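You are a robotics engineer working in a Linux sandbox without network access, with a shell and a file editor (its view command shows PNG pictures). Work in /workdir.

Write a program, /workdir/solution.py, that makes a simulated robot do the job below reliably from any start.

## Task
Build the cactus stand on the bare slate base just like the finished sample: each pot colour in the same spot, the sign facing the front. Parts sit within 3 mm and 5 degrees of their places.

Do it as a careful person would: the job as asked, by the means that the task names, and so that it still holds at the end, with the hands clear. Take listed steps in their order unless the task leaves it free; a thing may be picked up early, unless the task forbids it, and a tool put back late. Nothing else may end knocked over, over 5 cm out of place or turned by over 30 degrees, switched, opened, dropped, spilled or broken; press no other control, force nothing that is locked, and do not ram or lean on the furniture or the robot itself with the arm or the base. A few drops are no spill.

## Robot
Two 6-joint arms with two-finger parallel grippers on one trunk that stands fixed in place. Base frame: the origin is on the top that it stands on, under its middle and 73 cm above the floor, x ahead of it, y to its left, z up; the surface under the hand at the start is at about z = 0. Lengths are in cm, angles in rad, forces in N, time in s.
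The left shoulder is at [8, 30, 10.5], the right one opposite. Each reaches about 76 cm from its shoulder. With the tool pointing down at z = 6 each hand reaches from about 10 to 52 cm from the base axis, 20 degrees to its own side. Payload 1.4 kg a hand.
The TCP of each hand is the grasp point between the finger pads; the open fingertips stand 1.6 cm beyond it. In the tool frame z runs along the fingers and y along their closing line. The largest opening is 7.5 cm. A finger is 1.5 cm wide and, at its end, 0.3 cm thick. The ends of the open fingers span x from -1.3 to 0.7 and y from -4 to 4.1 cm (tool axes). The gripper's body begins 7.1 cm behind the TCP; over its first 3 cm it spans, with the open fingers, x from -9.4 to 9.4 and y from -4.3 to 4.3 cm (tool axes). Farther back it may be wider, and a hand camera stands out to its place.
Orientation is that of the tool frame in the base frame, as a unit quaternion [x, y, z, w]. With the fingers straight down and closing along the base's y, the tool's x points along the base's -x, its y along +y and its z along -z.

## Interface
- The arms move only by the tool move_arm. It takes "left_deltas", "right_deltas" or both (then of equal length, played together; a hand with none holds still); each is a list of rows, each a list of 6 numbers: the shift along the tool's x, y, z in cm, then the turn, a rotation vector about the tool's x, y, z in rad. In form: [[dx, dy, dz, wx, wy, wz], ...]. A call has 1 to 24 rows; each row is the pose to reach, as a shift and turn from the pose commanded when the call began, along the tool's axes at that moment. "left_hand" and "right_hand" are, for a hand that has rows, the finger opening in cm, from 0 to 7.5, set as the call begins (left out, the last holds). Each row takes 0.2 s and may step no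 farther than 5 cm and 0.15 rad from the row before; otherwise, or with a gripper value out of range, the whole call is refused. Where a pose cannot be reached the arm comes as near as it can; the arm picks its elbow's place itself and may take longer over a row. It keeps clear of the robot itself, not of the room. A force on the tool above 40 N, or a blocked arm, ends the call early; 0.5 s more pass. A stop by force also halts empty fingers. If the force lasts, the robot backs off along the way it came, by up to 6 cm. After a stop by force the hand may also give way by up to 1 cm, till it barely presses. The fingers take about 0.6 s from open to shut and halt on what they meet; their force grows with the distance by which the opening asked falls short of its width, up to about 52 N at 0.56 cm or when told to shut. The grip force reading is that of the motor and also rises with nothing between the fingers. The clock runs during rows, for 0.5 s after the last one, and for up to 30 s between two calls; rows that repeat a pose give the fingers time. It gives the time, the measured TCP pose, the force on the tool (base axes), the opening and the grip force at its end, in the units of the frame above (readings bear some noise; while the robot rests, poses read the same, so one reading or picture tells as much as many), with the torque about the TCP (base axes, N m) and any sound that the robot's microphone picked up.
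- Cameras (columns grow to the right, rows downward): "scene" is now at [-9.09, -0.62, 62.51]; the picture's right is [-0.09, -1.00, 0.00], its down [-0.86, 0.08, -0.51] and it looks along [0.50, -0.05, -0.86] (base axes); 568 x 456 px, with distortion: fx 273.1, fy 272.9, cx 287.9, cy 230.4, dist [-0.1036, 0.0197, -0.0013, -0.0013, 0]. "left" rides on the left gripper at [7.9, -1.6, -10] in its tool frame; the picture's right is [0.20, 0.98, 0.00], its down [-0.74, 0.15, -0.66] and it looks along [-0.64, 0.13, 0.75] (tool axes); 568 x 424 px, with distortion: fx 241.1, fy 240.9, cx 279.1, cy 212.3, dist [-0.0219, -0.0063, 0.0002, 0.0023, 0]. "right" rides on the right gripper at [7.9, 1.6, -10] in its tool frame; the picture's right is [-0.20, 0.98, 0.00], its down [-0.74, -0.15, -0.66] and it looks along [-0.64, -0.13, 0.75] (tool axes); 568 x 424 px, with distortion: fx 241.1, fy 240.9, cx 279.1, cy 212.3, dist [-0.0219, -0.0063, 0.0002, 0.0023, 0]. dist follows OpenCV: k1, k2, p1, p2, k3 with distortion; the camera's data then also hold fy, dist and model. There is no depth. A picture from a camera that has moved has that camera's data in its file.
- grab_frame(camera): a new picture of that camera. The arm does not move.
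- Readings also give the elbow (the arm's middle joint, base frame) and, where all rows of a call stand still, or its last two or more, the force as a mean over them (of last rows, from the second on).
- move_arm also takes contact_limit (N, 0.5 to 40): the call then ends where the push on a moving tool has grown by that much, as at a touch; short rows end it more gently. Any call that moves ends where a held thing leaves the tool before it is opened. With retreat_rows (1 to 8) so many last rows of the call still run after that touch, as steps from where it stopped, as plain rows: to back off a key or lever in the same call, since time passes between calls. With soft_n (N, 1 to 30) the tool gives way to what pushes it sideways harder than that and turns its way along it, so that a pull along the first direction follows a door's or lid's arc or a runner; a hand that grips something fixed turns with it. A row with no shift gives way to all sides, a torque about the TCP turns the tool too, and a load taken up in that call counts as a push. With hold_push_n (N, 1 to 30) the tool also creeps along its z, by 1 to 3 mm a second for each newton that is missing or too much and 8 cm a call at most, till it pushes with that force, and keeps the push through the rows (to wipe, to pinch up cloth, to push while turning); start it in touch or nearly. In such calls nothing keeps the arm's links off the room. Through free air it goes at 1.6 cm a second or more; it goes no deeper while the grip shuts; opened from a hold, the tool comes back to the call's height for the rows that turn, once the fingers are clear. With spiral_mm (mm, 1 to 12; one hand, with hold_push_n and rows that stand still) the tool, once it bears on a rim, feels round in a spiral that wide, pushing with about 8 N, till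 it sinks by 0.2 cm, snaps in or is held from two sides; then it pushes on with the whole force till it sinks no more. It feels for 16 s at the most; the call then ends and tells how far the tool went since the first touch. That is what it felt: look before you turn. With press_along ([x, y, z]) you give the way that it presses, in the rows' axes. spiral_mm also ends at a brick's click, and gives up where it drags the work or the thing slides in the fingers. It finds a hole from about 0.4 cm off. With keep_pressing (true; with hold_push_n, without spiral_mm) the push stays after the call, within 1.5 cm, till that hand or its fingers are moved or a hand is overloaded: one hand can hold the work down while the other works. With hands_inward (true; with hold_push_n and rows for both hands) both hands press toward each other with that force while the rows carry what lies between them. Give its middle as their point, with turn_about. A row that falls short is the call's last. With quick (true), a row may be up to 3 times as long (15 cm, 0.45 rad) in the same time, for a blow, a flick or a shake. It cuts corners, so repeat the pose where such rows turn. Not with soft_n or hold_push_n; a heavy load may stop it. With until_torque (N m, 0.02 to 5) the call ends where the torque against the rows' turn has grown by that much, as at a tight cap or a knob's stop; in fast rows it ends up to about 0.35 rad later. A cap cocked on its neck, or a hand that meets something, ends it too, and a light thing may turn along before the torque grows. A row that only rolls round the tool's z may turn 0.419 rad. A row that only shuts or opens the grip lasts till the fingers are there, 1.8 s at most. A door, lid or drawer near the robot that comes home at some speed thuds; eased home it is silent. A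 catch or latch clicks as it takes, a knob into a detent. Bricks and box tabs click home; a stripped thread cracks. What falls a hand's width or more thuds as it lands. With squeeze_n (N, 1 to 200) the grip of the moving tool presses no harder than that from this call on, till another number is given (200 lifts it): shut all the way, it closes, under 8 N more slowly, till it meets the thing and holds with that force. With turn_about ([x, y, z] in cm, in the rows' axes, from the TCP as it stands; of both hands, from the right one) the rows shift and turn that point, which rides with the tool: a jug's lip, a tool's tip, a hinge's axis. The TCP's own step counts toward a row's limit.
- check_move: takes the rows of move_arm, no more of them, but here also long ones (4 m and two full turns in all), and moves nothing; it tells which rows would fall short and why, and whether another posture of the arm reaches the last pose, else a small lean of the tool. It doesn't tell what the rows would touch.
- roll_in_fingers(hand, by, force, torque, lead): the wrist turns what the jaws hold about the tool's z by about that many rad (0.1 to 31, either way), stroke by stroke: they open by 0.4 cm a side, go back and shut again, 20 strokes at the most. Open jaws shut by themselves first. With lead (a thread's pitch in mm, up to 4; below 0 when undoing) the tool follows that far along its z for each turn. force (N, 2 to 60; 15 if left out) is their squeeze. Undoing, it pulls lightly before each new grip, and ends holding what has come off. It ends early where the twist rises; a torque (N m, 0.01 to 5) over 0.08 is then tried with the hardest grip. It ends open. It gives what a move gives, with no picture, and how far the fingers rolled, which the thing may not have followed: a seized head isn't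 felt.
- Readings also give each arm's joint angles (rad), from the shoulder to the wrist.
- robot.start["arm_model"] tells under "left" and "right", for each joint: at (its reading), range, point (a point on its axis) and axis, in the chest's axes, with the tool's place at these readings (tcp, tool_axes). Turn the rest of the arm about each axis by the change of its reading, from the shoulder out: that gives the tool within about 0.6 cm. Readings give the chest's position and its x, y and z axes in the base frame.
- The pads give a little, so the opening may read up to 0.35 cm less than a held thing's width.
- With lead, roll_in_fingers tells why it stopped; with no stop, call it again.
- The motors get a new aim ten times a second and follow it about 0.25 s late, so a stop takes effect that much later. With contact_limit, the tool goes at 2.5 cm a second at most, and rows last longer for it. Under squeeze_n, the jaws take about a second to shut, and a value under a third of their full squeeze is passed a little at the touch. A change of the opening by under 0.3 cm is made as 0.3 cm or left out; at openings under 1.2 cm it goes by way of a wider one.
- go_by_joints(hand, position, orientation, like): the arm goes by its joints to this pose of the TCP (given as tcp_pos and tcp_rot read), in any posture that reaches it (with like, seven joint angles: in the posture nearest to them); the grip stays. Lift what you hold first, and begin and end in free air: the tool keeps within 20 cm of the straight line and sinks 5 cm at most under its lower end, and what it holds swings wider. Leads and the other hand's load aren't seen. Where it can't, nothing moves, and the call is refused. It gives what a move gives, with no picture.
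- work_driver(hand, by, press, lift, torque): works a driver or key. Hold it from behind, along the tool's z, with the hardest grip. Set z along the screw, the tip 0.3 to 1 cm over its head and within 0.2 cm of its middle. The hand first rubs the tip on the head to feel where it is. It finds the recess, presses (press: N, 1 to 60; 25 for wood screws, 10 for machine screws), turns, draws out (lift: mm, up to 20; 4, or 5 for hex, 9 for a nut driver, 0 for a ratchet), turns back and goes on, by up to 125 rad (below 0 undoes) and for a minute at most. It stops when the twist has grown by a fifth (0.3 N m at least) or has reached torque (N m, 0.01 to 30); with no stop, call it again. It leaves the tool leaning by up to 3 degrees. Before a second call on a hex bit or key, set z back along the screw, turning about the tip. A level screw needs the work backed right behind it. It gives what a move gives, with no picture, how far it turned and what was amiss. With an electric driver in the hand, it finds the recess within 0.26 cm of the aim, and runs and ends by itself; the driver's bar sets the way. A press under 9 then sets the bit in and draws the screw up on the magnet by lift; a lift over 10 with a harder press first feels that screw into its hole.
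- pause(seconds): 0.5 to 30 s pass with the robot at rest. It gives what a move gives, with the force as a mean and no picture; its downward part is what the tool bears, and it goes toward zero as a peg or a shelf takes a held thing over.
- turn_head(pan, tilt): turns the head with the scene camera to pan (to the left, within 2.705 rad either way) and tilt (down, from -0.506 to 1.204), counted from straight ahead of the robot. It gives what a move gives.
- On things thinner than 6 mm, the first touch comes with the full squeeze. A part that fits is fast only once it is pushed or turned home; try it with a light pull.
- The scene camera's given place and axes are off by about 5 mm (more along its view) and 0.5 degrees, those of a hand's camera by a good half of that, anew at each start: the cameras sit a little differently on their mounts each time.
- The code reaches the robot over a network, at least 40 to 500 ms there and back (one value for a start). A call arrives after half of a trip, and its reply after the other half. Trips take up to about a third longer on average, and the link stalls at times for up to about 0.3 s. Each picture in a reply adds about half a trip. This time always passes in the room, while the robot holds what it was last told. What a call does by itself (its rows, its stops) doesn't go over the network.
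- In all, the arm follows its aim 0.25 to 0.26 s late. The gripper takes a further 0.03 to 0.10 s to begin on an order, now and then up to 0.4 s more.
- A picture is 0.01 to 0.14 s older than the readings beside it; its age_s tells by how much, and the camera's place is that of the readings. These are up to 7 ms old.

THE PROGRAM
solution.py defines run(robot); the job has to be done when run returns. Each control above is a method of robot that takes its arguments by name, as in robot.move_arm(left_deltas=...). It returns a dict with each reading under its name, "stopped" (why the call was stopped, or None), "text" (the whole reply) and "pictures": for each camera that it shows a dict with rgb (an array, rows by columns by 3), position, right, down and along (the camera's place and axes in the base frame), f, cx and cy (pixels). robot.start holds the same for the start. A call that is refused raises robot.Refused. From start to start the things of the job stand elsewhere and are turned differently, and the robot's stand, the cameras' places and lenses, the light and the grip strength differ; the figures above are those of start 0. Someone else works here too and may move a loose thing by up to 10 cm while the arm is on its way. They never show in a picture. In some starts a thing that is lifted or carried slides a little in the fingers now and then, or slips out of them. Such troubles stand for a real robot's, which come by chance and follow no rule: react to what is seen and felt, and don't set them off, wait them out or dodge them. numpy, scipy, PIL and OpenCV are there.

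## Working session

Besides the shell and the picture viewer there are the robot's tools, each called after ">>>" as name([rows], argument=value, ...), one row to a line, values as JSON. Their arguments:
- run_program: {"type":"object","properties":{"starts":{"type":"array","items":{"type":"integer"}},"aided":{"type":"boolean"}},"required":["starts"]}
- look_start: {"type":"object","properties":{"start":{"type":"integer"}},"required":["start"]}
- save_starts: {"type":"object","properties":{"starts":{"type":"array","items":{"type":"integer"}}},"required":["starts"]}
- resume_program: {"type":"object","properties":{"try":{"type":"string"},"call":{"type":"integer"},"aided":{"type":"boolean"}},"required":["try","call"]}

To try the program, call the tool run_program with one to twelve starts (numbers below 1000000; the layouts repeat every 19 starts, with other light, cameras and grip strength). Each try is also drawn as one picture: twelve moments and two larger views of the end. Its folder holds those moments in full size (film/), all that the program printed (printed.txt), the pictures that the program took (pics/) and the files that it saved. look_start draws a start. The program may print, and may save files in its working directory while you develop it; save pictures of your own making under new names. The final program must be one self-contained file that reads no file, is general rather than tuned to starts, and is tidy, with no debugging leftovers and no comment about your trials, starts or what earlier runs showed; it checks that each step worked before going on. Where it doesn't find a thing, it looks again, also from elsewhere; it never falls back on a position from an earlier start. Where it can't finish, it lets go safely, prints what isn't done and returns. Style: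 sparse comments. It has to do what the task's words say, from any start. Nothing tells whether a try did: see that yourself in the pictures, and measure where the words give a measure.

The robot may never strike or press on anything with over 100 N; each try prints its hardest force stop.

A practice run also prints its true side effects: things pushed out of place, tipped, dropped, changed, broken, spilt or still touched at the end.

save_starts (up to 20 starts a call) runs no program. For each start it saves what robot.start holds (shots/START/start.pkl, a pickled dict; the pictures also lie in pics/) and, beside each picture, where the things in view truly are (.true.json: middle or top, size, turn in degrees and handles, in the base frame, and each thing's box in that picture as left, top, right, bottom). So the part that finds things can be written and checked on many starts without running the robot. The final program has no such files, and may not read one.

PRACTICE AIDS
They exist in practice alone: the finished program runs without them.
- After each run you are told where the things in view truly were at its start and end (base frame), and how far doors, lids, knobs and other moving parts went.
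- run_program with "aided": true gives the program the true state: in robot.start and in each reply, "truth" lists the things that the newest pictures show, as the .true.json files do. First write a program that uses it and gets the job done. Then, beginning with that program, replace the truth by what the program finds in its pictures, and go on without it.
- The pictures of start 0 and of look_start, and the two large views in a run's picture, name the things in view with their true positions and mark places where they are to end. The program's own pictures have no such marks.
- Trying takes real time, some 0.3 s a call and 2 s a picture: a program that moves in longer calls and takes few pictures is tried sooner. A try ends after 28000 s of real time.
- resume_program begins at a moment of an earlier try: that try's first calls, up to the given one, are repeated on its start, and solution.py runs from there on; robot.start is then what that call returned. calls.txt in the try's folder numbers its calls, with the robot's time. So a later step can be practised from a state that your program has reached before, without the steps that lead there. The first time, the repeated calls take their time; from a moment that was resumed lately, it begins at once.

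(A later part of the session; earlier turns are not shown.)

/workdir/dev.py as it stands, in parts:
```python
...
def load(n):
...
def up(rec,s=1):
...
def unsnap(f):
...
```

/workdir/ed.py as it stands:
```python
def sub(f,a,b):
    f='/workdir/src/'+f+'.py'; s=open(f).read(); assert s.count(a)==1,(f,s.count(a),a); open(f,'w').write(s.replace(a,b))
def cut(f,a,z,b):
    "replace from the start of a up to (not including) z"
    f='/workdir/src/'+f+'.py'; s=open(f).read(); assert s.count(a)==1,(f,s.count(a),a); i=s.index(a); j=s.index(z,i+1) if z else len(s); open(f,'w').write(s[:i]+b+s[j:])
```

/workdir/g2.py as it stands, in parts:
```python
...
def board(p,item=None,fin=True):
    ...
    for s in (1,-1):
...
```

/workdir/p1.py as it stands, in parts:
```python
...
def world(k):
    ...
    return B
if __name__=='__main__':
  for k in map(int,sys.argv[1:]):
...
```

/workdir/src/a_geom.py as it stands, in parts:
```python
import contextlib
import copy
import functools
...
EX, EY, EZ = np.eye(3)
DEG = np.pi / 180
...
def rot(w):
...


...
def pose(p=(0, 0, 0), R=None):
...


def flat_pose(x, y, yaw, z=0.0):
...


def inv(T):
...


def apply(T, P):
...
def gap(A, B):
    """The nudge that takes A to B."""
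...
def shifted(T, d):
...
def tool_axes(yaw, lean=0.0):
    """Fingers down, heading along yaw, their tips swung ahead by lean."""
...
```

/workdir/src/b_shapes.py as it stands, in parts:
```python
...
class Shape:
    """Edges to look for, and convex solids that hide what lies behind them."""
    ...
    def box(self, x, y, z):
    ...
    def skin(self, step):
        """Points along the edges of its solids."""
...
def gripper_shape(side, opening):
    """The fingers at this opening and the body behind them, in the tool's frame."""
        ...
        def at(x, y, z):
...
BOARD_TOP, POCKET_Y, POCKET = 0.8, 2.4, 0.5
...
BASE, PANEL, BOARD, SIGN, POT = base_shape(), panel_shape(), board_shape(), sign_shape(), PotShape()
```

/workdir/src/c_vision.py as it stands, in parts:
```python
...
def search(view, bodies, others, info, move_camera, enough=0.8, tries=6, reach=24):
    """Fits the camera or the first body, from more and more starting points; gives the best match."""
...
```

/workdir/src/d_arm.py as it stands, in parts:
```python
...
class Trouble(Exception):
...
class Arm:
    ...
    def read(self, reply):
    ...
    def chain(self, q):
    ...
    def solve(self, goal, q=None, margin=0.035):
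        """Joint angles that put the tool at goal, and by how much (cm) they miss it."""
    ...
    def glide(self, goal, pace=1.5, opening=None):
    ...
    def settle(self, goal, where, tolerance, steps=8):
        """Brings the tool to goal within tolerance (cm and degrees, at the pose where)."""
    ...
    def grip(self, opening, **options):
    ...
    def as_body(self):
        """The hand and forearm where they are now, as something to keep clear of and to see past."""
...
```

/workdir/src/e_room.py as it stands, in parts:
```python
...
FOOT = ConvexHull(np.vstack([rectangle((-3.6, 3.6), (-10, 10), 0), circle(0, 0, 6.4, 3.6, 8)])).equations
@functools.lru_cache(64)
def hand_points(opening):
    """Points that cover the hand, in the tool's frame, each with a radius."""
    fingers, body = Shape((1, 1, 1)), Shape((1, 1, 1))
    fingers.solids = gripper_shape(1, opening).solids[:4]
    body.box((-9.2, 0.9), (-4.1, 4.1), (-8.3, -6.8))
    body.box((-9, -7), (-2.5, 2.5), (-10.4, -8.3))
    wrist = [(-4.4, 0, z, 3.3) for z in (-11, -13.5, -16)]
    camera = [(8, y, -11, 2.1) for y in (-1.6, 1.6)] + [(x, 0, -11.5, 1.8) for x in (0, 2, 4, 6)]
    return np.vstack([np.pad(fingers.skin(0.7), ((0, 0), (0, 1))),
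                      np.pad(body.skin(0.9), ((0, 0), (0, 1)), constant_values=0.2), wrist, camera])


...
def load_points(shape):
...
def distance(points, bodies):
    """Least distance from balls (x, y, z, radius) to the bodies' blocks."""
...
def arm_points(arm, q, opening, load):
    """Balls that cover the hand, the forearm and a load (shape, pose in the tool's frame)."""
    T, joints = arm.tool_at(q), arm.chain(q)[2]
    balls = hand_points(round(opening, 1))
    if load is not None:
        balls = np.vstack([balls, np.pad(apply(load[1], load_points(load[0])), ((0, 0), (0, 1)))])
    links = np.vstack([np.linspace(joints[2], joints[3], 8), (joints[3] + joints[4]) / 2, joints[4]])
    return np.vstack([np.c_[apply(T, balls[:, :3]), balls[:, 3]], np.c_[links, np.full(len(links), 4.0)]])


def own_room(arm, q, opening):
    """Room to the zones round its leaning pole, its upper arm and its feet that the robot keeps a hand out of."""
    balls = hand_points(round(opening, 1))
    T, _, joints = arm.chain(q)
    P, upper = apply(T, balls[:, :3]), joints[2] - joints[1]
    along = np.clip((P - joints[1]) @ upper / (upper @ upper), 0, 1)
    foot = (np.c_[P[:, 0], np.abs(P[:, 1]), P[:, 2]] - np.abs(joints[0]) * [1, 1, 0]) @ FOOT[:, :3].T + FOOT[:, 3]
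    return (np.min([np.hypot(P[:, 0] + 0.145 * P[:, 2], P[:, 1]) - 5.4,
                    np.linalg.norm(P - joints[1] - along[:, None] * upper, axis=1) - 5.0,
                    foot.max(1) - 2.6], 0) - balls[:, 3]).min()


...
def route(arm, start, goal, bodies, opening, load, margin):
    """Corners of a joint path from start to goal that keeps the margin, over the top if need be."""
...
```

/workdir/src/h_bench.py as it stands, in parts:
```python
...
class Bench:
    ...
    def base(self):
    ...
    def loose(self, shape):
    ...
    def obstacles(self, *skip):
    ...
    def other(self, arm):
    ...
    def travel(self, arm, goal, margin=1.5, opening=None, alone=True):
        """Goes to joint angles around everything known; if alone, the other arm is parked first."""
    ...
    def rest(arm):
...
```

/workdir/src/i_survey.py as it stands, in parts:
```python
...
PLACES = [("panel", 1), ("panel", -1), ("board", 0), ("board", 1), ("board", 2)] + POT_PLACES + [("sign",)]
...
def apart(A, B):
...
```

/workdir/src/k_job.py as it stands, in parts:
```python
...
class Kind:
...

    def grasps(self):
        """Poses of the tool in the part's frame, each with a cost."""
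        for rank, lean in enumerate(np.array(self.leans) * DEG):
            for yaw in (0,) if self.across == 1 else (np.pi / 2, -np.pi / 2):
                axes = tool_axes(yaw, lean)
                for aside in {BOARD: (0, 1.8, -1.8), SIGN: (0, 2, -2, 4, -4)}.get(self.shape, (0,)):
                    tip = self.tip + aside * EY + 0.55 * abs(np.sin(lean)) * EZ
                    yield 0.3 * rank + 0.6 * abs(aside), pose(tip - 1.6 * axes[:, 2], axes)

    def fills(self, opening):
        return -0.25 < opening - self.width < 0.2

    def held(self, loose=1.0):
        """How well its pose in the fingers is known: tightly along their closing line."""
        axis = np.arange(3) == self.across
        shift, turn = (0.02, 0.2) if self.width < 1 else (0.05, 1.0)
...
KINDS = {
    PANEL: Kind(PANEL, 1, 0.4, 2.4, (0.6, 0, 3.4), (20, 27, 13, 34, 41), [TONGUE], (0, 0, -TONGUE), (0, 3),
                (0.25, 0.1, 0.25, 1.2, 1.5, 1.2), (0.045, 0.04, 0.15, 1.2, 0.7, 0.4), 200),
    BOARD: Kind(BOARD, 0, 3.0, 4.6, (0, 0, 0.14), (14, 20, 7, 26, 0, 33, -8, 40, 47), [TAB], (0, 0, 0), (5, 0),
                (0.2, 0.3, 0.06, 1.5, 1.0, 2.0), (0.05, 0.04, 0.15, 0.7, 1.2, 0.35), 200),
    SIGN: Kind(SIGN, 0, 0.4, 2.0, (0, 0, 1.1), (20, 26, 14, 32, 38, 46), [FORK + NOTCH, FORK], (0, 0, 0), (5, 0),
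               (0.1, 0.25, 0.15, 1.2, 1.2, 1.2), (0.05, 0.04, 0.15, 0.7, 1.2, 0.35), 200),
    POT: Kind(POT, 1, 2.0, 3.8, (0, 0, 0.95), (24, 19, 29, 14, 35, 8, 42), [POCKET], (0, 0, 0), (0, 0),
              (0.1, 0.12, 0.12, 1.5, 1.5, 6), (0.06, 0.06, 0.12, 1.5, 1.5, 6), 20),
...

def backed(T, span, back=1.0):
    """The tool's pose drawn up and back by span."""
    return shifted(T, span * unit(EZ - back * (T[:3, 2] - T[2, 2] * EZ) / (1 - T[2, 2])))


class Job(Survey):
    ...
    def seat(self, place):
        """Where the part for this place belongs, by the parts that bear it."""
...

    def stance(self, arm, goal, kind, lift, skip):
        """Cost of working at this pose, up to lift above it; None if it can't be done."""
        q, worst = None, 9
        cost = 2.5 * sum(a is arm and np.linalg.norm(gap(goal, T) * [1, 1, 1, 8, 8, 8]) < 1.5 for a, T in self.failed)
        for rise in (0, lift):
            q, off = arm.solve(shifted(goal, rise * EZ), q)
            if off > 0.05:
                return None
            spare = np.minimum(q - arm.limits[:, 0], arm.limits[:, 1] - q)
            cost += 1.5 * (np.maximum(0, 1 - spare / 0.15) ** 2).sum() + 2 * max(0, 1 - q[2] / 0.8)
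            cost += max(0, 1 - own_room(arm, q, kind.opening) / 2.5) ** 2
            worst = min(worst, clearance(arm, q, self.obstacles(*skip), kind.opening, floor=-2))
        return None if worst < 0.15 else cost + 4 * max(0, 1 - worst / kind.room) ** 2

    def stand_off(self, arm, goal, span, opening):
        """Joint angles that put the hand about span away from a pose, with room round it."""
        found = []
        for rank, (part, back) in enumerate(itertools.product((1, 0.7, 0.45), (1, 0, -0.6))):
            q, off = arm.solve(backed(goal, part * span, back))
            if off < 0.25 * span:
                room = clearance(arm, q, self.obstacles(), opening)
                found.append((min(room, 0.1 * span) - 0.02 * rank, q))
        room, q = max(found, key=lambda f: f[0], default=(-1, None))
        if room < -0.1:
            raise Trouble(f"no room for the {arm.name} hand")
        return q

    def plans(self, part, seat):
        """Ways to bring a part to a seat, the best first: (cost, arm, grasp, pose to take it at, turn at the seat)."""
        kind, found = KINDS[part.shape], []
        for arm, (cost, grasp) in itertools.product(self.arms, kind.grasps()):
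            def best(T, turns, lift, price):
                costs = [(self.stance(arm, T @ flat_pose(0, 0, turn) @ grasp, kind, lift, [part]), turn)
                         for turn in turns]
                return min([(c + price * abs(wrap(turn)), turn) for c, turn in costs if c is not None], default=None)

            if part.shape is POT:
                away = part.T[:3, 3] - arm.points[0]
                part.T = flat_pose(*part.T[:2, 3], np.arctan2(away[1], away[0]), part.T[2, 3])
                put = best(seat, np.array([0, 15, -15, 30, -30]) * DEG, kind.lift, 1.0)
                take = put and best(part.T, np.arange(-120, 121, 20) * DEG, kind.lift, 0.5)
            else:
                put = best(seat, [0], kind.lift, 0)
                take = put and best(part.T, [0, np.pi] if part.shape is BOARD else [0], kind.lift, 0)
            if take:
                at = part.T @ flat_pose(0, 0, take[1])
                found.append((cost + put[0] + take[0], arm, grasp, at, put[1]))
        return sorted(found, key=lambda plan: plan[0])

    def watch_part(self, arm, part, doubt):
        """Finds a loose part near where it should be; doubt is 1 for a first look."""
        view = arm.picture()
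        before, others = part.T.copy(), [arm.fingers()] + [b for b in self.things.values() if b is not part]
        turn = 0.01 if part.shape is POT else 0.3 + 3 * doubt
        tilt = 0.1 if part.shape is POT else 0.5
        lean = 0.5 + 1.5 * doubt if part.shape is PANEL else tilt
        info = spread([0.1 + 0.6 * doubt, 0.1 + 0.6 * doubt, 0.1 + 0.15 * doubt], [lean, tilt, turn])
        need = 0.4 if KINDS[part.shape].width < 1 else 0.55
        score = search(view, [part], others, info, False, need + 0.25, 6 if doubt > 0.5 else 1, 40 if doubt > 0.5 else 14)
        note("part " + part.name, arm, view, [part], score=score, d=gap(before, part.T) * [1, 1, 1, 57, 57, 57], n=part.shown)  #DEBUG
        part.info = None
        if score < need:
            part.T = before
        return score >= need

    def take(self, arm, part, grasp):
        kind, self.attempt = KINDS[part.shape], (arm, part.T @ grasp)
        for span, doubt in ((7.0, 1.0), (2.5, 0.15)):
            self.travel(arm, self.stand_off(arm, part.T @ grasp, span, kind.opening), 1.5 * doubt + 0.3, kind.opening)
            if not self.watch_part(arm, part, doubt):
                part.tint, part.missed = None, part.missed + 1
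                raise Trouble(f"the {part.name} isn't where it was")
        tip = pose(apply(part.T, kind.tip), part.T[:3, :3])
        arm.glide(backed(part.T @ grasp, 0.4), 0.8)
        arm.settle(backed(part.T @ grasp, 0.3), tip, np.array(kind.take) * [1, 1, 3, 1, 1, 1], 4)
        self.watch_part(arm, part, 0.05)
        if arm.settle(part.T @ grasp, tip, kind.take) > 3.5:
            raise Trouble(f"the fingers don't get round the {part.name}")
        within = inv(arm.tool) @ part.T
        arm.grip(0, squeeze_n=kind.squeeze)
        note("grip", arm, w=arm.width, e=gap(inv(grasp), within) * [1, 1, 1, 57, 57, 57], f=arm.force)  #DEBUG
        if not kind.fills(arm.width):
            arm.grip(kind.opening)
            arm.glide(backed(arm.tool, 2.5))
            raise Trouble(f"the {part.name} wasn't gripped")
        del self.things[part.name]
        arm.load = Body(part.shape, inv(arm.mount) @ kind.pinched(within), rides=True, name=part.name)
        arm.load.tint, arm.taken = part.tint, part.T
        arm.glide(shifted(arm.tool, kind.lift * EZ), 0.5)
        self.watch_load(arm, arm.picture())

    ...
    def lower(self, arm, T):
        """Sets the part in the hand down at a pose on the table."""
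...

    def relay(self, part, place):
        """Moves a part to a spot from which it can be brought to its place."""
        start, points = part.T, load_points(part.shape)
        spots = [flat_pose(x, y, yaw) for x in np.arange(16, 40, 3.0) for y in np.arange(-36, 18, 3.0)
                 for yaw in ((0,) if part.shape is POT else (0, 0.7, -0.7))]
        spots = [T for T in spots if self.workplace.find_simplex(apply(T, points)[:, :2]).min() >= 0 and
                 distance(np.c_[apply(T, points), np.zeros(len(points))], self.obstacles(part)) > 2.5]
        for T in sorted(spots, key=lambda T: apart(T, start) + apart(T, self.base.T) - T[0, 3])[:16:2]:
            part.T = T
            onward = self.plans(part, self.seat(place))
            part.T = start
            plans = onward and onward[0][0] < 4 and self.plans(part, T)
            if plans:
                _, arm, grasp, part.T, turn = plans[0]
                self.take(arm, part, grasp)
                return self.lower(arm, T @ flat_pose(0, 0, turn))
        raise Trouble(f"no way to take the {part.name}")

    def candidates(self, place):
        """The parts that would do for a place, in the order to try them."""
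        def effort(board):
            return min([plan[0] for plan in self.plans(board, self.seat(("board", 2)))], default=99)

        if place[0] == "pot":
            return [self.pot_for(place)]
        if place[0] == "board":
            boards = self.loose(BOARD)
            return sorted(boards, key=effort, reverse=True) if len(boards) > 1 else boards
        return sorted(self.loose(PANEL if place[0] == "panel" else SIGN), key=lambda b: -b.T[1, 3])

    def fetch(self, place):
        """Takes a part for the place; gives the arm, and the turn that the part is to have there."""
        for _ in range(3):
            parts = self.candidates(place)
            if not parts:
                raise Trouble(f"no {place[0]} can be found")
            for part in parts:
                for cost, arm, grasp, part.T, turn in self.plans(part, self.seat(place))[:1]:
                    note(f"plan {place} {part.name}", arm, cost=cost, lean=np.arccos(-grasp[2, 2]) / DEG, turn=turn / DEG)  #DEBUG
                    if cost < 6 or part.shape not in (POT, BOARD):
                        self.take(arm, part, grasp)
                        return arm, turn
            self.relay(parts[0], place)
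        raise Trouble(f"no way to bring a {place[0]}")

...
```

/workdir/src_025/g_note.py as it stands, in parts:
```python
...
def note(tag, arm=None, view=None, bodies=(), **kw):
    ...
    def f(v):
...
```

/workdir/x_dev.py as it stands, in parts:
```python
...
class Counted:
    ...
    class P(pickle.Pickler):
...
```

>>> run_program(starts=[2])

```text
start 2: the program ran to its end; ended at 108 s after 267 calls; force stops 0; side effects: none; picture: runs/027_start2/film.png
truly, at the start (base frame, cm): bare slate base middle [31.4, -9.5, 0.8], turned -96.0 degrees; stepped side panel middle [44.8, 9.5, 7.2], turned -90.0 degrees; stepped side panel middle [44.8, 4.5, 7.2], turned -90.0 degrees; plant shelf board middle [13.7, -12.2, 0.4], turned 118.0 degrees; plant shelf board middle [19.2, 8.7, 0.4], turned 24.0 degrees; plant shelf board middle [35.2, 8.5, 0.4], turned 81.0 degrees; red-potted cactus middle [23.0, -21.3, 1.5], turned 26.0 degrees; pink-potted cactus middle [15.7, -27.6, 2.3], turned -71.0 degrees; yellow-potted cactus middle [26.9, -25.3, 1.7], turned -81.0 degrees; blue-potted cactus middle [27.0, -30.3, 1.5], turned -64.0 degrees; black-potted cactus middle [39.5, -23.8, 2.3], turned 99.0 degrees; white-potted cactus middle [45.7, -24.3, 2.0], turned 165.0 degrees; little shop sign middle [41.5, -7.5, 1.7], turned -90.0 degrees; white eaves frame middle [42.3, 25.5, 0.4], turned -90.0 degrees; gold finial middle [41.6, 35.5, 1.3], turned 90.0 degrees; glazed roof middle [27.3, 26.0, 3.2], turned -90.0 degrees
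truly, at the end (base frame, cm): bare slate base middle [31.4, -9.5, 0.8], turned -96.0 degrees; stepped side panel middle [44.8, 9.5, 7.2], turned -90.0 degrees; stepped side panel middle [44.8, 4.5, 7.2], turned -90.0 degrees; plant shelf board middle [13.7, -12.2, 0.4], turned 118.0 degrees; plant shelf board middle [19.2, 8.7, 0.4], turned 24.0 degrees; plant shelf board middle [35.2, 8.5, 0.4], turned 81.0 degrees; red-potted cactus middle [23.0, -21.3, 1.5], turned 26.0 degrees; pink-potted cactus middle [15.7, -27.6, 2.3], turned -71.0 degrees; yellow-potted cactus middle [26.9, -25.3, 1.7], turned -81.0 degrees; blue-potted cactus middle [27.0, -30.3, 1.5], turned -64.0 degrees; black-potted cactus middle [39.5, -23.8, 2.3], turned 99.0 degrees; little shop sign middle [41.5, -7.5, 1.7], turned -90.0 degrees; green cactus kit middle [24.3, -43.0, 0.9], turned -88.0 degrees; brown mailer left inner wall middle [10.8, -51.6, 0.2], turned to 0.0 degrees (shut 90.0, open 0.0); brown mailer left wall top middle [10.8, -55.0, 0.2], turned to 0.0 degrees (shut 90.0, open 0.0); orange crate kit middle [32.3, -43.0, 0.9], turned -88.0 degrees
truly, parts that move: brown mailer left inner wall turns from 90 (shut) to 0 (open) degrees: 0 at the start, 0 to 0 on the way, 0 at the end; brown mailer left wall top turns from 90 (shut) to 0 (open) degrees: 0 at the start, 0 to 0 on the way, 0 at the end
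```

```bash
cd /workdir && cat > p3.py <<'E'
from dev import *
import re,collections
out=pickle.load(open('runs/027_start2/probe.pkl','rb'))
job,_=unsnap('025_start19/snap_201*')
tab=collections.OrderedDict()
def zones(A,q,op):
    balls=hand_points(op); T,_,J=A.chain(q); P,up=apply(T,balls[:,:3]),J[2]-J[1]
    al=np.clip((P-J[1])@up/(up@up),0,1); foot=(np.c_[P[:,0],np.abs(P[:,1]),P[:,2]]-np.abs(J[0])*[1,1,0])@FOOT[:,:3].T+FOOT[:,3]
    Z=np.array([np.hypot(P[:,0]+.145*P[:,2],P[:,1]),np.linalg.norm(P-J[1]-al[:,None]*up,axis=1),foot.max(1)])-balls[:,3]
    return Z.min(1),balls[Z[2].argmin()]
for name,op,head,lean,y,qs,t in out:
    A=job.right if name=='right' else job.left
    m=re.search(r'\(row (\d+): ([^;]*); short by ([\d.]+) cm and ([\d.]+) rad',t)
    k=int(m.group(1))-1 if m else len(qs)-1
    x=A.chain(qs[k])[0][0,3]+(float(m.group(3)) if m else 0)
    s='%4.1f'%x
    if m and k>2:
        q=qs[k]+(qs[k-1]-qs[k])*min(1,float(m.group(3))/.9); z,b=zones(A,q,op); s+=' u%.1f f%.1f%s'%(min(z[1],9.9),z[2],'c' if b[3]==2.1 else 't' if b[2]>-2 else 'b')
    elif m: s=' early'
    else: s+=' free f%.1f'%zones(A,qs[k],op)[0][2]
    tab.setdefault((name,op,head,lean),{})[y]=s
for k,v in tab.items():
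    if k[3] in (0,14,29) and (k[1]<7 or k[3]==14): print(k[0][0],*k[1:],'|'.join(v.get(y,'').ljust(16) for y in (-16,-20,-24,-28,-33)))
E
python p3.py
```

```text
r 3.8 -60 0 11.3 u5.5 f2.4t |13.6 u5.1 f1.6t |15.8 u5.3 f3.3b |17.1 u4.9 f3.4b |14.9 u2.5 f2.3b 
r 3.8 -60 14 15.2 free f4.3  |13.7 u5.2 f1.8t |15.9 u5.3 f3.2b |17.6 u4.9 f3.5b |17.0 u4.2 f3.6c 
r 3.8 -60 29 21.5 free f9.7  |18.8 free f6.5  |15.5 u5.0 f2.7b |17.8 u5.0 f3.3b |18.2 u4.0 f2.4c 
r 3.8 -30 0 10.0 u7.7 f1.9t |12.8 u5.9 f1.6t |15.1 u4.7 f3.3b |15.3 u2.6 f3.1b |18.6 u1.6 f5.0c 
r 3.8 -30 14  9.9 u7.7 f1.9t |13.5 u6.1 f2.2t |16.1 u4.6 f3.5b |16.8 u3.5 f3.1c |20.9 u1.1 f2.7c 
r 3.8 -30 29 11.6 free f2.1  |14.5 u6.5 f2.8b |17.1 u4.8 f3.5b |18.1 u3.9 f1.4c |21.7 u1.5 f-0.3c
r 3.8 0 0  9.4 u8.1 f1.9t |11.3 u5.2 f1.1t |13.1 u2.3 f2.9t |21.1 u3.5 f5.0c |22.3 u4.7 f5.7c 
r 3.8 0 14 10.4 u7.9 f1.9t |12.2 u4.6 f2.1t |14.9 u2.4 f2.7c |24.4 u3.7 f3.8c |25.1 u4.7 f4.8c 
r 3.8 0 29 11.7 u7.8 f2.8t |13.6 u4.4 f2.7b |16.5 u2.8 f0.2c |26.1 u4.0 f2.2c | early          
r 3.8 30 0  7.5 u6.8 f1.9t |10.1 u2.6 f1.0t |21.5 u4.8 f5.9c |22.0 u4.7 f5.4c |18.0 u4.3 f5.5c 
r 3.8 30 14  8.5 u6.1 f2.0t |22.4 u4.8 f4.7c |24.3 u4.6 f4.9c |24.3 u4.6 f4.7c |19.3 u4.5 f4.4c 
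r 3.8 30 29 10.1 u5.6 f2.6t |24.0 u4.7 f2.9c |25.7 u4.6 f2.9c |25.1 u4.6 f2.9c |18.0 u4.0 f2.1c 
r 3.8 60 0 14.3 u4.7 f4.1t |18.6 u4.6 f5.7c |19.2 u4.6 f5.0c |17.3 u4.5 f4.0b |16.8 u5.0 f3.4b 
r 3.8 60 14 19.1 u4.4 f4.4c |21.1 u4.8 f4.8c |20.3 u4.5 f4.3c |17.3 u4.0 f3.4b |17.2 u4.8 f3.3b 
r 3.8 60 29 20.8 u4.5 f2.9c |21.5 u4.5 f2.3c |19.2 u4.0 f1.7c |18.2 u3.9 f2.9b |17.3 u4.8 f2.9b 
r 3.8 90 0 13.3 u4.8 f3.1t |14.7 u4.5 f2.9t |14.7 u4.7 f2.4t |16.8 u4.8 f3.2b |17.5 u5.2 f3.6b 
r 3.8 90 14 14.8 u4.4 f4.1t |15.4 u4.5 f3.4t |15.8 u4.3 f3.1b |17.3 u5.0 f3.4b |17.6 u5.3 f4.0b 
r 3.8 90 29 14.6 u3.8 f1.8c |14.4 u4.4 f2.1c |16.4 u4.4 f3.1b |17.3 u5.0 f3.4b |22.4 free f8.6  
r 3.8 120 0  8.0 u4.7 f2.3t |13.6 u6.2 f1.7t |15.8 u5.3 f2.7t |18.1 u5.0 f3.3b |20.7 u5.1 f4.0b 
r 3.8 120 14 10.6 u6.1 f2.5t |13.5 u5.4 f1.6t |15.7 u5.1 f2.9t |18.1 u5.0 f3.8b |                
r 3.8 120 29 11.6 u6.9 f2.8t |13.2 u5.1 f1.5t |15.7 u5.2 f3.1t |                |                
r 3.8 150 0 10.1 u8.2 f1.9t |15.8 u7.3 f3.3t |18.4 u5.2 f3.2b | early          |                
r 3.8 150 14  9.9 u7.8 f2.0t |14.5 u6.5 f2.4t | early          |                |                
r 3.8 150 29  9.9 u7.7 f2.2t | early          |                |                |                
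r 7.5 0 14 11.8 u6.8 f1.9t |13.7 u5.3 f3.1b |14.9 u2.4 f2.7c |24.4 u3.7 f3.8c |25.1 u4.7 f4.8c 
r 7.5 60 14 19.1 u4.4 f4.4c |21.1 u4.8 f4.8c |20.3 u4.5 f4.3c |18.2 u4.9 f3.1b |19.0 u5.0 f3.3b 
r 7.5 120 14 13.4 u7.9 f1.9t |15.4 u5.4 f1.6t |18.0 u5.2 f3.2t |20.1 u5.1 f4.1b |                
l 3.8 -150 0 14.3 u9.9 f3.9b |                |                |                |                
l 3.8 -150 14 11.0 u9.9 f2.4t |16.4 u9.9 f4.7t |                |                |                
l 3.8 -150 29  9.5 u9.9 f2.0t |11.5 u9.9 f1.6t | early          |                |                
l 3.8 -120 0 13.0 u9.9 f3.8t |                |                |                |                
l 3.8 -120 14  9.2 u9.9 f2.4t |14.6 u9.9 f2.5t |                |                |                
l 3.8 -120 29  7.1 free f2.3  |13.3 u9.9 f1.6t |16.1 u9.9 f3.3t |                |                
l 3.8 -90 0  early          |                |                |                |                
l 3.8 -90 14 11.7 u9.9 f2.9t |16.2 u9.9 f4.1t |                |                |                
l 3.8 -90 29  7.1 free f2.9  |13.4 u9.9 f1.6t |16.7 u9.9 f4.3b |16.7 u9.9 f3.4b |                
l 3.8 -60 0 11.2 u9.9 f2.4t |                |                |                |                
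l 3.8 -60 14 10.8 u9.9 f2.3t |13.7 u9.9 f1.8t |                |                |                
l 3.8 -60 29 10.1 u9.9 f2.3t |13.7 u9.9 f2.2t |15.0 u9.9 f2.3t | early          |                
l 3.8 -30 0  9.8 u9.9 f1.9t |                |                |                |                
l 3.8 -30 14  9.8 u9.9 f1.9t |13.6 u9.9 f2.2t |                |                |                
l 3.8 -30 29  9.6 u9.9 f2.0t |14.4 u9.9 f2.9b |15.7 u9.9 f2.5b |                |                
```

```bash
cd /workdir && cat > p5.py <<'E'
from dev import *
import re
job,_=unsnap('025_start19/snap_201*'); A=job.right
rows=[('right',7.5,qs,t,5) for _,qs,t in pickle.load(open('runs/026_start0/probe.pkl','rb'))]+[(n,op,qs,t,3) for n,op,_,_,_,qs,t in pickle.load(open('runs/027_start2/probe.pkl','rb'))]
B=[];OK=[]
for n,op,qs,t,k0 in rows:
    if n!='right': continue
    m=re.search(r'\(row (\d+): ([^;]*); short by ([\d.]+) cm and ([\d.]+) rad',t)
    if not m: OK.append((op,qs[-1])); continue
    k=int(m.group(1))-1
    if k<k0 or 'body' not in m.group(2): continue
    st=np.linalg.norm(A.chain(qs[k])[0][:3,3]-A.chain(qs[k-1])[0][:3,3]); f=float(m.group(3))/st
    if f<1.7: B.append((op,qs[k]+(qs[k-1]-qs[k])*f))
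print(len(B),len(OK))
def geo(D):
    c=[A.chain(q) for _,q in D]; return np.array([o for o,_ in D]),np.array([x[0] for x in c]),np.array([x[1] for x in c]),np.array([x[2] for x in c])
GB,GO=geo(B),geo(OK)
def seg(P,a,b):
    ab=(b-a)[:,None]; t=np.clip(((P-a[:,None])*ab).sum(2)/(ab*ab).sum(2),0,1); return np.linalg.norm(P-a[:,None]-t[...,None]*ab,axis=2)
S=Shape((1,1,1)); S.solids=gripper_shape(1,2.0).solids[:4]; fin=S.skin(1.2); fin[:,1]-=np.sign(fin[:,1])
par=dict(cx=8.3,cy=1.7,cz=-11.2,cr=2.8,bx=0.9,by=4.1,bz=-7,br=.2,wr=3.3,ru=3.8,rs=4.6,ls=.5,mf=1.9,rp=4.,rf=2.5,hp=4,tp=.145,rb=5)
names=list(par); x0=np.array(list(par.values()))
def room(x,G,parts=False):
    op,T,ax,J=G; p=dict(zip(names,x))
    b=np.array([(p['cx'],p['cy'],p['cz'],p['cr'])]+[(u,s*p['by'],p['bz'],p['br']) for u in np.linspace(-9,p['bx'],6) for s in (1,0,-1)]+[(-4.4,0,z,p['wr']) for z in (-11,-14)]+[(4,.8,-11.5,1.5)])
    L=np.concatenate([np.broadcast_to(b[:,:3],(len(op),len(b),3)),fin[None]+(np.sign(fin[:,1])[None]*op[:,None]/2)[...,None]*EY],1); r=np.r_[b[:,3],np.zeros(len(fin))]
    P=np.einsum('nij,nkj->nki',T[:,:3,:3],L)+T[:,None,:3,3]; foot=J[:,0]*[1,1,0]
    d=np.array([seg(P,J[:,1],J[:,2])-p['ru'], seg(P,J[:,1]-p['ls']*ax[:,1],J[:,1]+p['ls']*ax[:,1])-p['rs'], ((P-foot[:,None])@FOOT[:,:3].T+FOOT[:,3]).max(2)-p['mf'],
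       np.hypot(P[...,0]+p['tp']*P[...,2],P[...,1])-p['rp'], np.linalg.norm(np.maximum(np.stack([np.hypot(P[...,0],P[...,1])-p['rb'],P[...,2]-p['hp']],-1),0),axis=-1)-1.9])-r
    return d if parts else d.min((0,2))
def res(x): return np.r_[room(x,GB),np.minimum(room(x,GO),0),.3*(x-x0)*[10 if n=='tp' else 1 for n in names]]
r=least_squares(res,x0,loss='cauchy',f_scale=.3,max_nfev=25); x=r.x
print(dict(zip(names,x.round(2).tolist())))
a,o=room(x,GB),room(x,GO); print(np.percentile(a,[1,5,25,50,75,95,99,100]).round(1),np.percentile(o,[0,1,3,5,10]).round(1))
d=room(x,GB,True); z=d.min(2).argmin(0); w=d.min(0).argmin(1); w=np.select([w==0,w<19,w<22],[0,1,2],3)
for i,zn in enumerate(['upper','shoulder','foot','pole','polefoot']):
    for j,wn in enumerate(['cam','body','wrist','finger']):
        m=(z==i)&(w==j)
        if m.sum()>2: print(zn,wn,m.sum(),np.percentile(a[m],[5,25,50,75,95]).round(1))
E
time python p5.py
```

```text
799 564
{'cx': 8.5, 'cy': 1.82, 'cz': -11.25, 'cr': 1.51, 'bx': 0.09, 'by': 4.16, 'bz': -7.2, 'br': 0.48, 'wr': 3.3, 'ru': 4.65, 'rs': 4.9, 'ls': 0.05, 'mf': 2.04, 'rp': 3.16, 'rf': 2.5, 'hp': 4.32, 'tp': 0.22, 'rb': 3.61}
[-1.8 -0.9 -0.1  0.   0.2  1.3  2.2  8. ] [-1.4 -0.8 -0.5 -0.4 -0.1]
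upper cam 91 [-0.7 -0.1  0.1  0.2  0.3]
shoulder cam 205 [-0.3 -0.2 -0.   0.1  0.3]
shoulder body 44 [-0.3 -0.1 -0.   0.1  0.2]
shoulder wrist 14 [-1.1 -0.9 -0.4 -0.3  0.2]
shoulder finger 51 [-0.2 -0.1  0.1  0.3  0.5]
foot cam 72 [-1.9 -1.   0.1  0.6  1.5]
foot finger 65 [-0.9 -0.2  0.   0.8  1.9]
pole cam 14 [-0.7 -0.2  0.3  0.5  1.3]
pole body 26 [-0.9 -0.3  0.1  0.5  1.7]
pole wrist 3 [-1.8 -1.6 -1.3 -1.2 -1.1]
pole finger 86 [-0.6 -0.2  0.3  0.8  1.5]
polefoot cam 5 [-0.3 -0.1  0.   0.3  1.7]
polefoot finger 123 [-0.3 -0.1  0.   0.1  1.5]
real	1m17.708s
user	1m8.916s
sys	0m11.035s
```

```bash
cd /workdir && python - <<'E'
from ed import *
sub('e_room','def hand_points(opening):','def hand_points(side, opening):')
sub('e_room','gripper_shape(1, opening).solids[:4]','gripper_shape(side, opening).solids[:4]')
sub('e_room','body.box((-9.2, 0.9), (-4.1, 4.1), (-8.3, -6.8))','body.box((-9.2, 0.7), (-4.2, 4.2), (-8.3, -6.9))')
sub('e_room','camera = [(8, y, -11, 2.1) for y in (-1.6, 1.6)] + [(x, 0, -11.5, 1.8) for x in (0, 2, 4, 6)]','camera = [(8.4, 1.8 * side, -11.2, 2.1)] + [(x, 0.2 * side * x, -11.5, 1.8) for x in (0, 2, 4, 6)]')
s=open('src/e_room.py').read().replace('hand_points(round(opening, 1))','hand_points(arm.side, round(opening, 1))').replace('axis=1) - 5.0,','axis=1) - 4.85,').replace('foot.max(1) - 2.6','foot.max(1) - 2.0'); open('src/e_room.py','w').write(s)
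E
cat > p6.py <<'E'
from p1 import *
B=world(11)
for p in ((14,-27),(14,-28),(13,-28),(12,-20),(11,-21),(15.7,-27.6)):
    print(p)
    for roll,leans in ((0,(0,8,14,24,35,47)),(0,(-10,-20,-30)),(10,(0,14,29,42)),(20,(0,14,29,42))):
      out=[]
      for arm in B.arms:
        best=[]
        for head,lean,s in itertools.product(range(-180,180,15),leans,(1,-1) if roll else (1,)):
            R=tool_axes(head*DEG,lean*DEG); R=rot(rot(EZ*head*DEG)[:,0]*s*roll*DEG)@R
            q,off=arm.solve(pose(np.r_[p,0.95+.55*abs(np.sin(lean*DEG))]-1.6*R[:,2],R),margin=.06)
            if off<.05: best.append((round(own_room(arm,q,3.0),1),head,lean,s*roll))
        out.append(sorted(best)[::-1][:2])
      print('   ',roll,leans[-1],[[tuple(map(float,b)) for b in o] for o in out])
E
time python p6.py
```

```text
(14, -27)
    0 47 [[(0.6, -135.0, 47.0, 0.0), (0.3, -120.0, 47.0, 0.0)], [(-0.6, -15.0, 0.0, 0.0), (-1.6, -30.0, 0.0, 0.0)]]
    0 -30 [[], [(1.0, -30.0, -20.0, 0.0), (1.0, -30.0, -30.0, 0.0)]]
    10 42 [[(0.6, -105.0, 42.0, -10.0), (0.6, -120.0, 42.0, -10.0)], [(-0.2, -15.0, 0.0, -10.0), (-0.5, 0.0, 0.0, -10.0)]]
    20 42 [[(2.0, 0.0, 0.0, -20.0), (1.2, 15.0, 0.0, -20.0)], [(0.8, 0.0, 0.0, -20.0), (0.5, 120.0, 29.0, 20.0)]]
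(14, -28)
    0 47 [[(0.6, -135.0, 47.0, 0.0), (0.3, -120.0, 47.0, 0.0)], [(-1.4, -30.0, 0.0, 0.0), (-1.5, -15.0, 0.0, 0.0)]]
    0 -30 [[], [(0.8, -45.0, -30.0, 0.0), (0.5, -30.0, -30.0, 0.0)]]
    10 42 [[(0.6, -105.0, 42.0, -10.0), (0.6, -120.0, 42.0, -10.0)], [(-0.1, -15.0, 0.0, -10.0), (-0.8, -30.0, 0.0, -10.0)]]
    20 42 [[(2.0, 0.0, 0.0, -20.0), (1.1, 15.0, 0.0, -20.0)], [(0.3, 105.0, 29.0, 20.0), (0.3, -15.0, 0.0, -20.0)]]
(13, -28)
    0 47 [[(-0.4, -135.0, 47.0, 0.0), (-0.7, -120.0, 47.0, 0.0)], [(-1.8, -15.0, 0.0, 0.0), (-2.3, -30.0, 0.0, 0.0)]]
    0 -30 [[], [(-0.2, -30.0, -20.0, 0.0), (-0.2, -30.0, -30.0, 0.0)]]
    10 42 [[(-0.4, -105.0, 42.0, -10.0), (-0.4, -120.0, 42.0, -10.0)], [(-1.1, -15.0, 0.0, -10.0), (-1.5, 0.0, 0.0, -10.0)]]
    20 42 [[(1.0, 0.0, 0.0, -20.0), (0.2, 15.0, 0.0, -20.0)], [(-0.3, 0.0, 0.0, -20.0), (-0.6, -75.0, 29.0, -20.0)]]
(12, -20)
    0 47 [[(0.5, -150.0, 47.0, 0.0), (0.3, 15.0, 0.0, 0.0)], [(0.1, 15.0, 8.0, 0.0), (0.1, 15.0, 0.0, 0.0)]]
    0 -30 [[(0.3, 30.0, -30.0, 0.0), (0.3, 15.0, -10.0, 0.0)], [(0.3, 15.0, -20.0, 0.0), (0.3, 15.0, -30.0, 0.0)]]
    10 42 [[(0.6, -150.0, 42.0, -10.0), (0.4, 15.0, 29.0, -10.0)], [(0.2, 15.0, 0.0, 10.0), (0.0, 15.0, 14.0, -10.0)]]
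    20 42 [[(0.5, -135.0, 42.0, -20.0), (0.3, -165.0, 42.0, 20.0)], [(0.0, 15.0, 29.0, -20.0), (0.0, 0.0, 29.0, -20.0)]]
(11, -21)
    0 47 [[(-0.6, -150.0, 47.0, 0.0), (-0.6, -150.0, 35.0, 0.0)], [(-1.0, 15.0, 8.0, 0.0), (-1.0, 15.0, 0.0, 0.0)]]
    0 -30 [[(-0.6, 30.0, -30.0, 0.0), (-0.7, 30.0, -20.0, 0.0)], [(-0.7, 15.0, -30.0, 0.0), (-0.8, 30.0, -30.0, 0.0)]]
    10 42 [[(-0.4, -150.0, 42.0, -10.0), (-0.6, -135.0, 42.0, -10.0)], [(-0.9, 15.0, 0.0, 10.0), (-1.1, 15.0, 14.0, -10.0)]]
    20 42 [[(-0.4, -135.0, 42.0, -20.0), (-0.6, -120.0, 42.0, -20.0)], [(-1.1, 15.0, 42.0, -20.0), (-1.1, 15.0, 29.0, -20.0)]]
(15.7, -27.6)
    0 47 [[(2.2, -135.0, 47.0, 0.0), (2.0, -120.0, 47.0, 0.0)], [(0.1, -30.0, 0.0, 0.0), (-0.6, -15.0, 0.0, 0.0)]]
    0 -30 [[], [(2.5, -45.0, -30.0, 0.0), (1.8, -30.0, -30.0, 0.0)]]
    10 42 [[(2.3, -105.0, 42.0, -10.0), (2.3, -120.0, 42.0, -10.0)], [(1.2, -15.0, 0.0, -10.0), (0.8, -30.0, 0.0, -10.0)]]
    20 42 [[(3.5, 0.0, 0.0, -20.0), (2.7, 15.0, 0.0, -20.0)], [(2.0, -15.0, 0.0, -20.0), (2.0, -90.0, 29.0, -20.0)]]
real	0m50.973s
user	0m50.852s
sys	0m0.059s
```

```bash
cd /workdir
python - <<'E'
from ed import *
sub('a_geom','import contextlib\n','import collections\nimport contextlib\n')
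cut('k_job','    def grasps','    def fills','''    def grasps(self):
        """Poses of the tool in the part's frame, each with a cost and an opening, the best first."""
        spots = {BOARD: [(0.6 * abs(y), y * EY, self.opening) for y in (0, 1.8, -1.8)],
                 SIGN: [(0.6 * abs(y), y * EY, self.opening) for y in (0, 2, -2, 4, -4)],
                 POT: [(0, 0, self.opening), (2, (0.3, 0, 0.15), 3.0), (2, (-0.3, 0, 0.1), 3.0)]}
        found = []
        for rank, lean in enumerate(np.array(self.leans) * DEG):
            for yaw in (0,) if self.across == 1 else (np.pi / 2, -np.pi / 2):
                axes = tool_axes(yaw, lean)
                for cost, aside, opening in spots.get(self.shape, [(0, 0, self.opening)]):
                    tip = self.tip + aside + 0.55 * abs(np.sin(lean)) * EZ
                    found.append((cost + 0.3 * min(rank, 7), pose(tip - 1.6 * axes[:, 2], axes), opening))
        return sorted(found, key=lambda f: f[0])

''')
sub('k_job',"(24, 19, 29, 14, 35, 8, 42), [POCKET]","(24, 19, 29, 14, 35, 8, 42, 0, 47, -15, -28), [POCKET]")
sub('k_job','''def backed(''','''Plan = collections.namedtuple("Plan", "cost arm grasp opening start turn")


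def backed(''')
cut('k_job','    def stance','    def stand_off','''    def stance(self, arm, goal, part, opening):
        """Cost of taking or leaving a part with the tool at goal; infinite if it can't be done."""
        kind, q, worst = KINDS[part.shape], None, 9
        cost = 2.5 * sum(a is arm and np.linalg.norm(gap(goal, T) * [1, 1, 1, 6, 6, 6]) < 1.5 for a, T in self.failed)
        for rise in (0, kind.lift):
            q, off = arm.solve(shifted(goal, rise * EZ), q)
            own = own_room(arm, q, opening)
            if off > 0.05 or own < 0.05:
                return np.inf
            spare = np.minimum(q - arm.limits[:, 0], arm.limits[:, 1] - q)
            cost += 1.5 * (np.maximum(0, 1 - spare / 0.15) ** 2).sum() + 2 * max(0, 1 - q[2] / 0.8)
            cost += max(0, 1 - own / 2.5) ** 2 + 4 * max(0, 1 - own) ** 2
            worst = min(worst, distance(arm_points(arm, q, opening, None), self.obstacles(part)))
        return np.inf if worst < 0.15 else cost + 4 * max(0, 1 - worst / kind.room) ** 2

''')
cut('k_job','    def plans','    def watch_part','''    def plan(self, part, start, seat, limit=np.inf):
        """The best way to bring a part from one pose to another; None if each costs more than limit."""
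        def cheapest(T, turns, price, budget):
            found = (np.inf, 0)
            for turn in sorted(turns, key=abs):
                if price * abs(turn) < min(budget, found[0]):
                    cost = self.stance(arm, T @ flat_pose(0, 0, turn) @ grasp, part, opening)
                    found = min(found, (cost + price * abs(turn), turn))
            return found

        best, pot = None, part.shape is POT
        for (cost, grasp, opening), arm in itertools.product(KINDS[part.shape].grasps(), self.arms):
            if pot:
                away = start[:3, 3] - arm.points[0]
                start = flat_pose(*start[:2, 3], np.arctan2(away[1], away[0]), start[2, 3])
            turns = np.arange(-120, 121, 15) * DEG if pot else [0, np.pi] if part.shape is BOARD else [0]
            put, turn = cheapest(seat, turns if pot and seat[2, 3] < 1 else turns[6:11] if pot else [0], 1.0, limit - cost)
            take, spin = cheapest(start, turns, 0.5 * pot, limit - cost - put)
            if cost + put + take < limit:
                limit = cost + put + take
                best = Plan(limit, arm, grasp, opening, start @ flat_pose(0, 0, spin), turn)
        return best

''')
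cut('k_job','    def take(','        within = inv','''    def take(self, part, plan):
        kind, arm, grasp, part.T = KINDS[part.shape], plan.arm, plan.grasp, plan.start
        self.attempt = (arm, part.T @ grasp)
        for span, doubt in ((7.0, 1.0), (2.5, 0.15)):
            self.travel(arm, self.stand_off(arm, part.T @ grasp, span, plan.opening), 1.5 * doubt + 0.3, plan.opening)
            if not self.watch_part(arm, part, doubt):
                part.tint, part.missed = None, part.missed + 1
                raise Trouble(f"the {part.name} isn't where it was")
        tip = pose(apply(part.T, kind.tip), part.T[:3, :3])
        arm.glide(backed(part.T @ grasp, 0.4), 0.8)
        arm.settle(backed(part.T @ grasp, 0.3), tip, np.array(kind.take) * [1, 1, 3, 1, 1, 1], 4)
        self.watch_part(arm, part, 0.05)
        if arm.settle(part.T @ grasp, tip, kind.take) > 3.5:
            raise Trouble(f"the fingers don't get round the {part.name}")
''')
sub('k_job','''            arm.grip(kind.opening)
''','''            arm.grip(plan.opening)
''')
cut('k_job','    def relay','    def candidates','''    def relay(self, part, place):
        """Moves a part to a spot from which it can be brought to its place."""
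        points = load_points(part.shape)
        spots = [flat_pose(x, y, yaw) for x in np.arange(18, 40, 3.0) for y in np.arange(-36, 18, 3.0)
                 for yaw in ((0,) if part.shape is POT else (0, 0.7, -0.7))]
        spots = [T for T in spots if self.workplace.find_simplex(apply(T, points)[:, :2]).min() >= 0 and
                 distance(np.c_[apply(T, points), np.zeros(len(points))], self.obstacles(part)) > 2.5]
        spots.sort(key=lambda T: apart(T, part.T) + apart(T, self.base.T) - T[0, 3])
        spots = (T for T in spots[:40:2] if self.plan(part, T, self.seat(place), 3))
        plans = [(self.plan(part, part.T, T), T) for T in itertools.islice(spots, 3)]
        plans = sorted((p for p in plans if p[0]), key=lambda p: p[0].cost)
        if not plans:
            raise Trouble(f"no way to take the {part.name}")
        plan, T = plans[0]
        note(f"relay {part.name}", plan.arm, cost=plan.cost, opening=plan.opening, z=plan.grasp[:3, 2], to=T[:2, 3])  #DEBUG
        self.take(part, plan)
        self.lower(plan.arm, T @ flat_pose(0, 0, plan.turn))

''')
sub('k_job','''            return min([plan[0] for plan in self.plans(board, self.seat(("board", 2)))], default=99)''','''            plan = self.plan(board, board.T, self.seat(("board", 2)))
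            return plan.cost if plan else 99''')
cut('k_job','''                for cost, arm, grasp, part.T, turn in''','            self.relay(parts[0]','''                plan = self.plan(part, part.T, self.seat(place), 6 if part.shape in (POT, BOARD) else np.inf)
                if plan:
                    note(f"plan {place} {part.name}", plan.arm, cost=plan.cost, lean=np.arccos(-plan.grasp[2, 2]) / DEG, turn=plan.turn / DEG)  #DEBUG
                    self.take(part, plan)
                    return plan.arm, plan.turn
''')
s=open('p1.py').read(); i=s.index("if __name__"); s=s[:i]+'''def test(B,p,P,seat):
    s=' %s %.1f/%d/%.1f'%(P.arm.name[0],P.cost,round(np.arctan2(P.grasp[:2,2]@-P.grasp[:2,0]/np.linalg.norm(P.grasp[:2,0]),-P.grasp[2,2])/DEG),P.opening); arm,g,at=P.arm,P.grasp,P.start
    try:
        op=P.opening; p.T=at; q1=B.stand_off(arm,at@g,7,op); q2=B.stand_off(arm,at@g,2.5,op); bodies=B.obstacles()+[B.other(arm).as_body()]
        if route(arm,B.rest(arm),q1,bodies,7.5,None,1.8) is None: s+=' R1'
        if route(arm,q1,q2,bodies,op,None,.5) is None: s+=' R2'
        bodies.remove(p); K=KINDS[p.shape]
        q3=arm.solve(shifted(at@g,K.lift*EZ))[0]; q4=arm.solve(seat@flat_pose(0,0,P.turn,K.rims[0]+1.5)@g)[0]
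        if route(arm,q3,q4,bodies,K.width,(p.shape,inv(g)),1.5) is None: s+=' R3'
    except Trouble: s+=' NOROOM'
    return s
if __name__=='__main__':
  for k in map(int,sys.argv[1:]):
    B=world(k); t=time.time(); out=[]
    B.workplace=Delaunay(np.vstack([apply(b.T,b.shape.corners)[:,:2] for b in B.things.values()]))
    for place in PLACES:
        parts={'panel':lambda:[max(B.loose(PANEL),key=lambda b:b.T[1,3])],'board':lambda:B.candidates(place),'pot':lambda:B.loose(POT)[:1],'sign':lambda:B.loose(SIGN)}[place[0]]()
        if not parts: continue
        ok=[(B.plan(p,p.T,B.seat(place),6 if p.shape in (POT,BOARD) else 99),p) for p in parts]; ok=[o for o in ok if o[0]]
        if ok:
            P,p=ok[0]; s=place[0][:2]+str(p.T[:2,3].round())+test(B,p,P,B.seat(place))
            if P.cost>3 or 'R' in s: out.append(s)
        else:
            p=parts[0]; out.append(place[0][:2]+' relay '+str(p.T[:2,3].round()))
            B.take=lambda part,P: setattr(B,'P',P)
            B.lower=lambda arm,T: out.append(test(B,p,B.P,T@flat_pose(0,0,-B.P.turn))+str(T[:2,3]))
            try: B.relay(p,place)
            except Trouble as e: out.append(str(e))
        p.T=B.seat(place); B.built[place]=p
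    print(k,round(time.time()-t),'|'.join(out),flush=True)
'''
open('p1.py','w').write(s)
E
export OMP_NUM_THREADS=1 OPENBLAS_NUM_THREADS=1; (python p1.py 0 1 2 3 4 5 6 7 8 9 > tmp/p1a.txt 2>&1 &  python p1.py 10 11 12 13 14 15 16 17 18 > tmp/p1b.txt 2>&1; wait); cat tmp/p1a.txt tmp/p1b.txt
```

```text
0 22 bo[ 8. -7.] r 3.8/26/4.6
1 17 
2 17 
3 15 
4 22 
5 17 po[ 13. -21.] l 3.5/29/3.8
6 17 bo[44. 14.] l 3.8/14/4.6
7 27 bo[45. 14.] l 3.2/14/4.6
8 41 po relay [ 12. -20.]| l 6.0/35/3.8[ 18. -15.]
9 15 
10 15 
/workdir/src/k_job.py:130: RuntimeWarning: invalid value encountered in scalar subtract
  take, spin = cheapest(start, turns, 0.5 * pot, limit - cost - put)
11 52 po relay [ 14. -27.]| r 4.3/-28/3.8[ 24. -24.]
12 19 
13 25 bo relay [59.  6.]|no way to take the board 3
14 58 po relay [ 14. -28.]| r 5.9/-28/3.0[ 21. -24.]
15 19 po[ 12. -20.] l 3.1/29/3.8
16 12 
17 20 bo[34. -2.] l 3.1/33/4.6
18 17 
```

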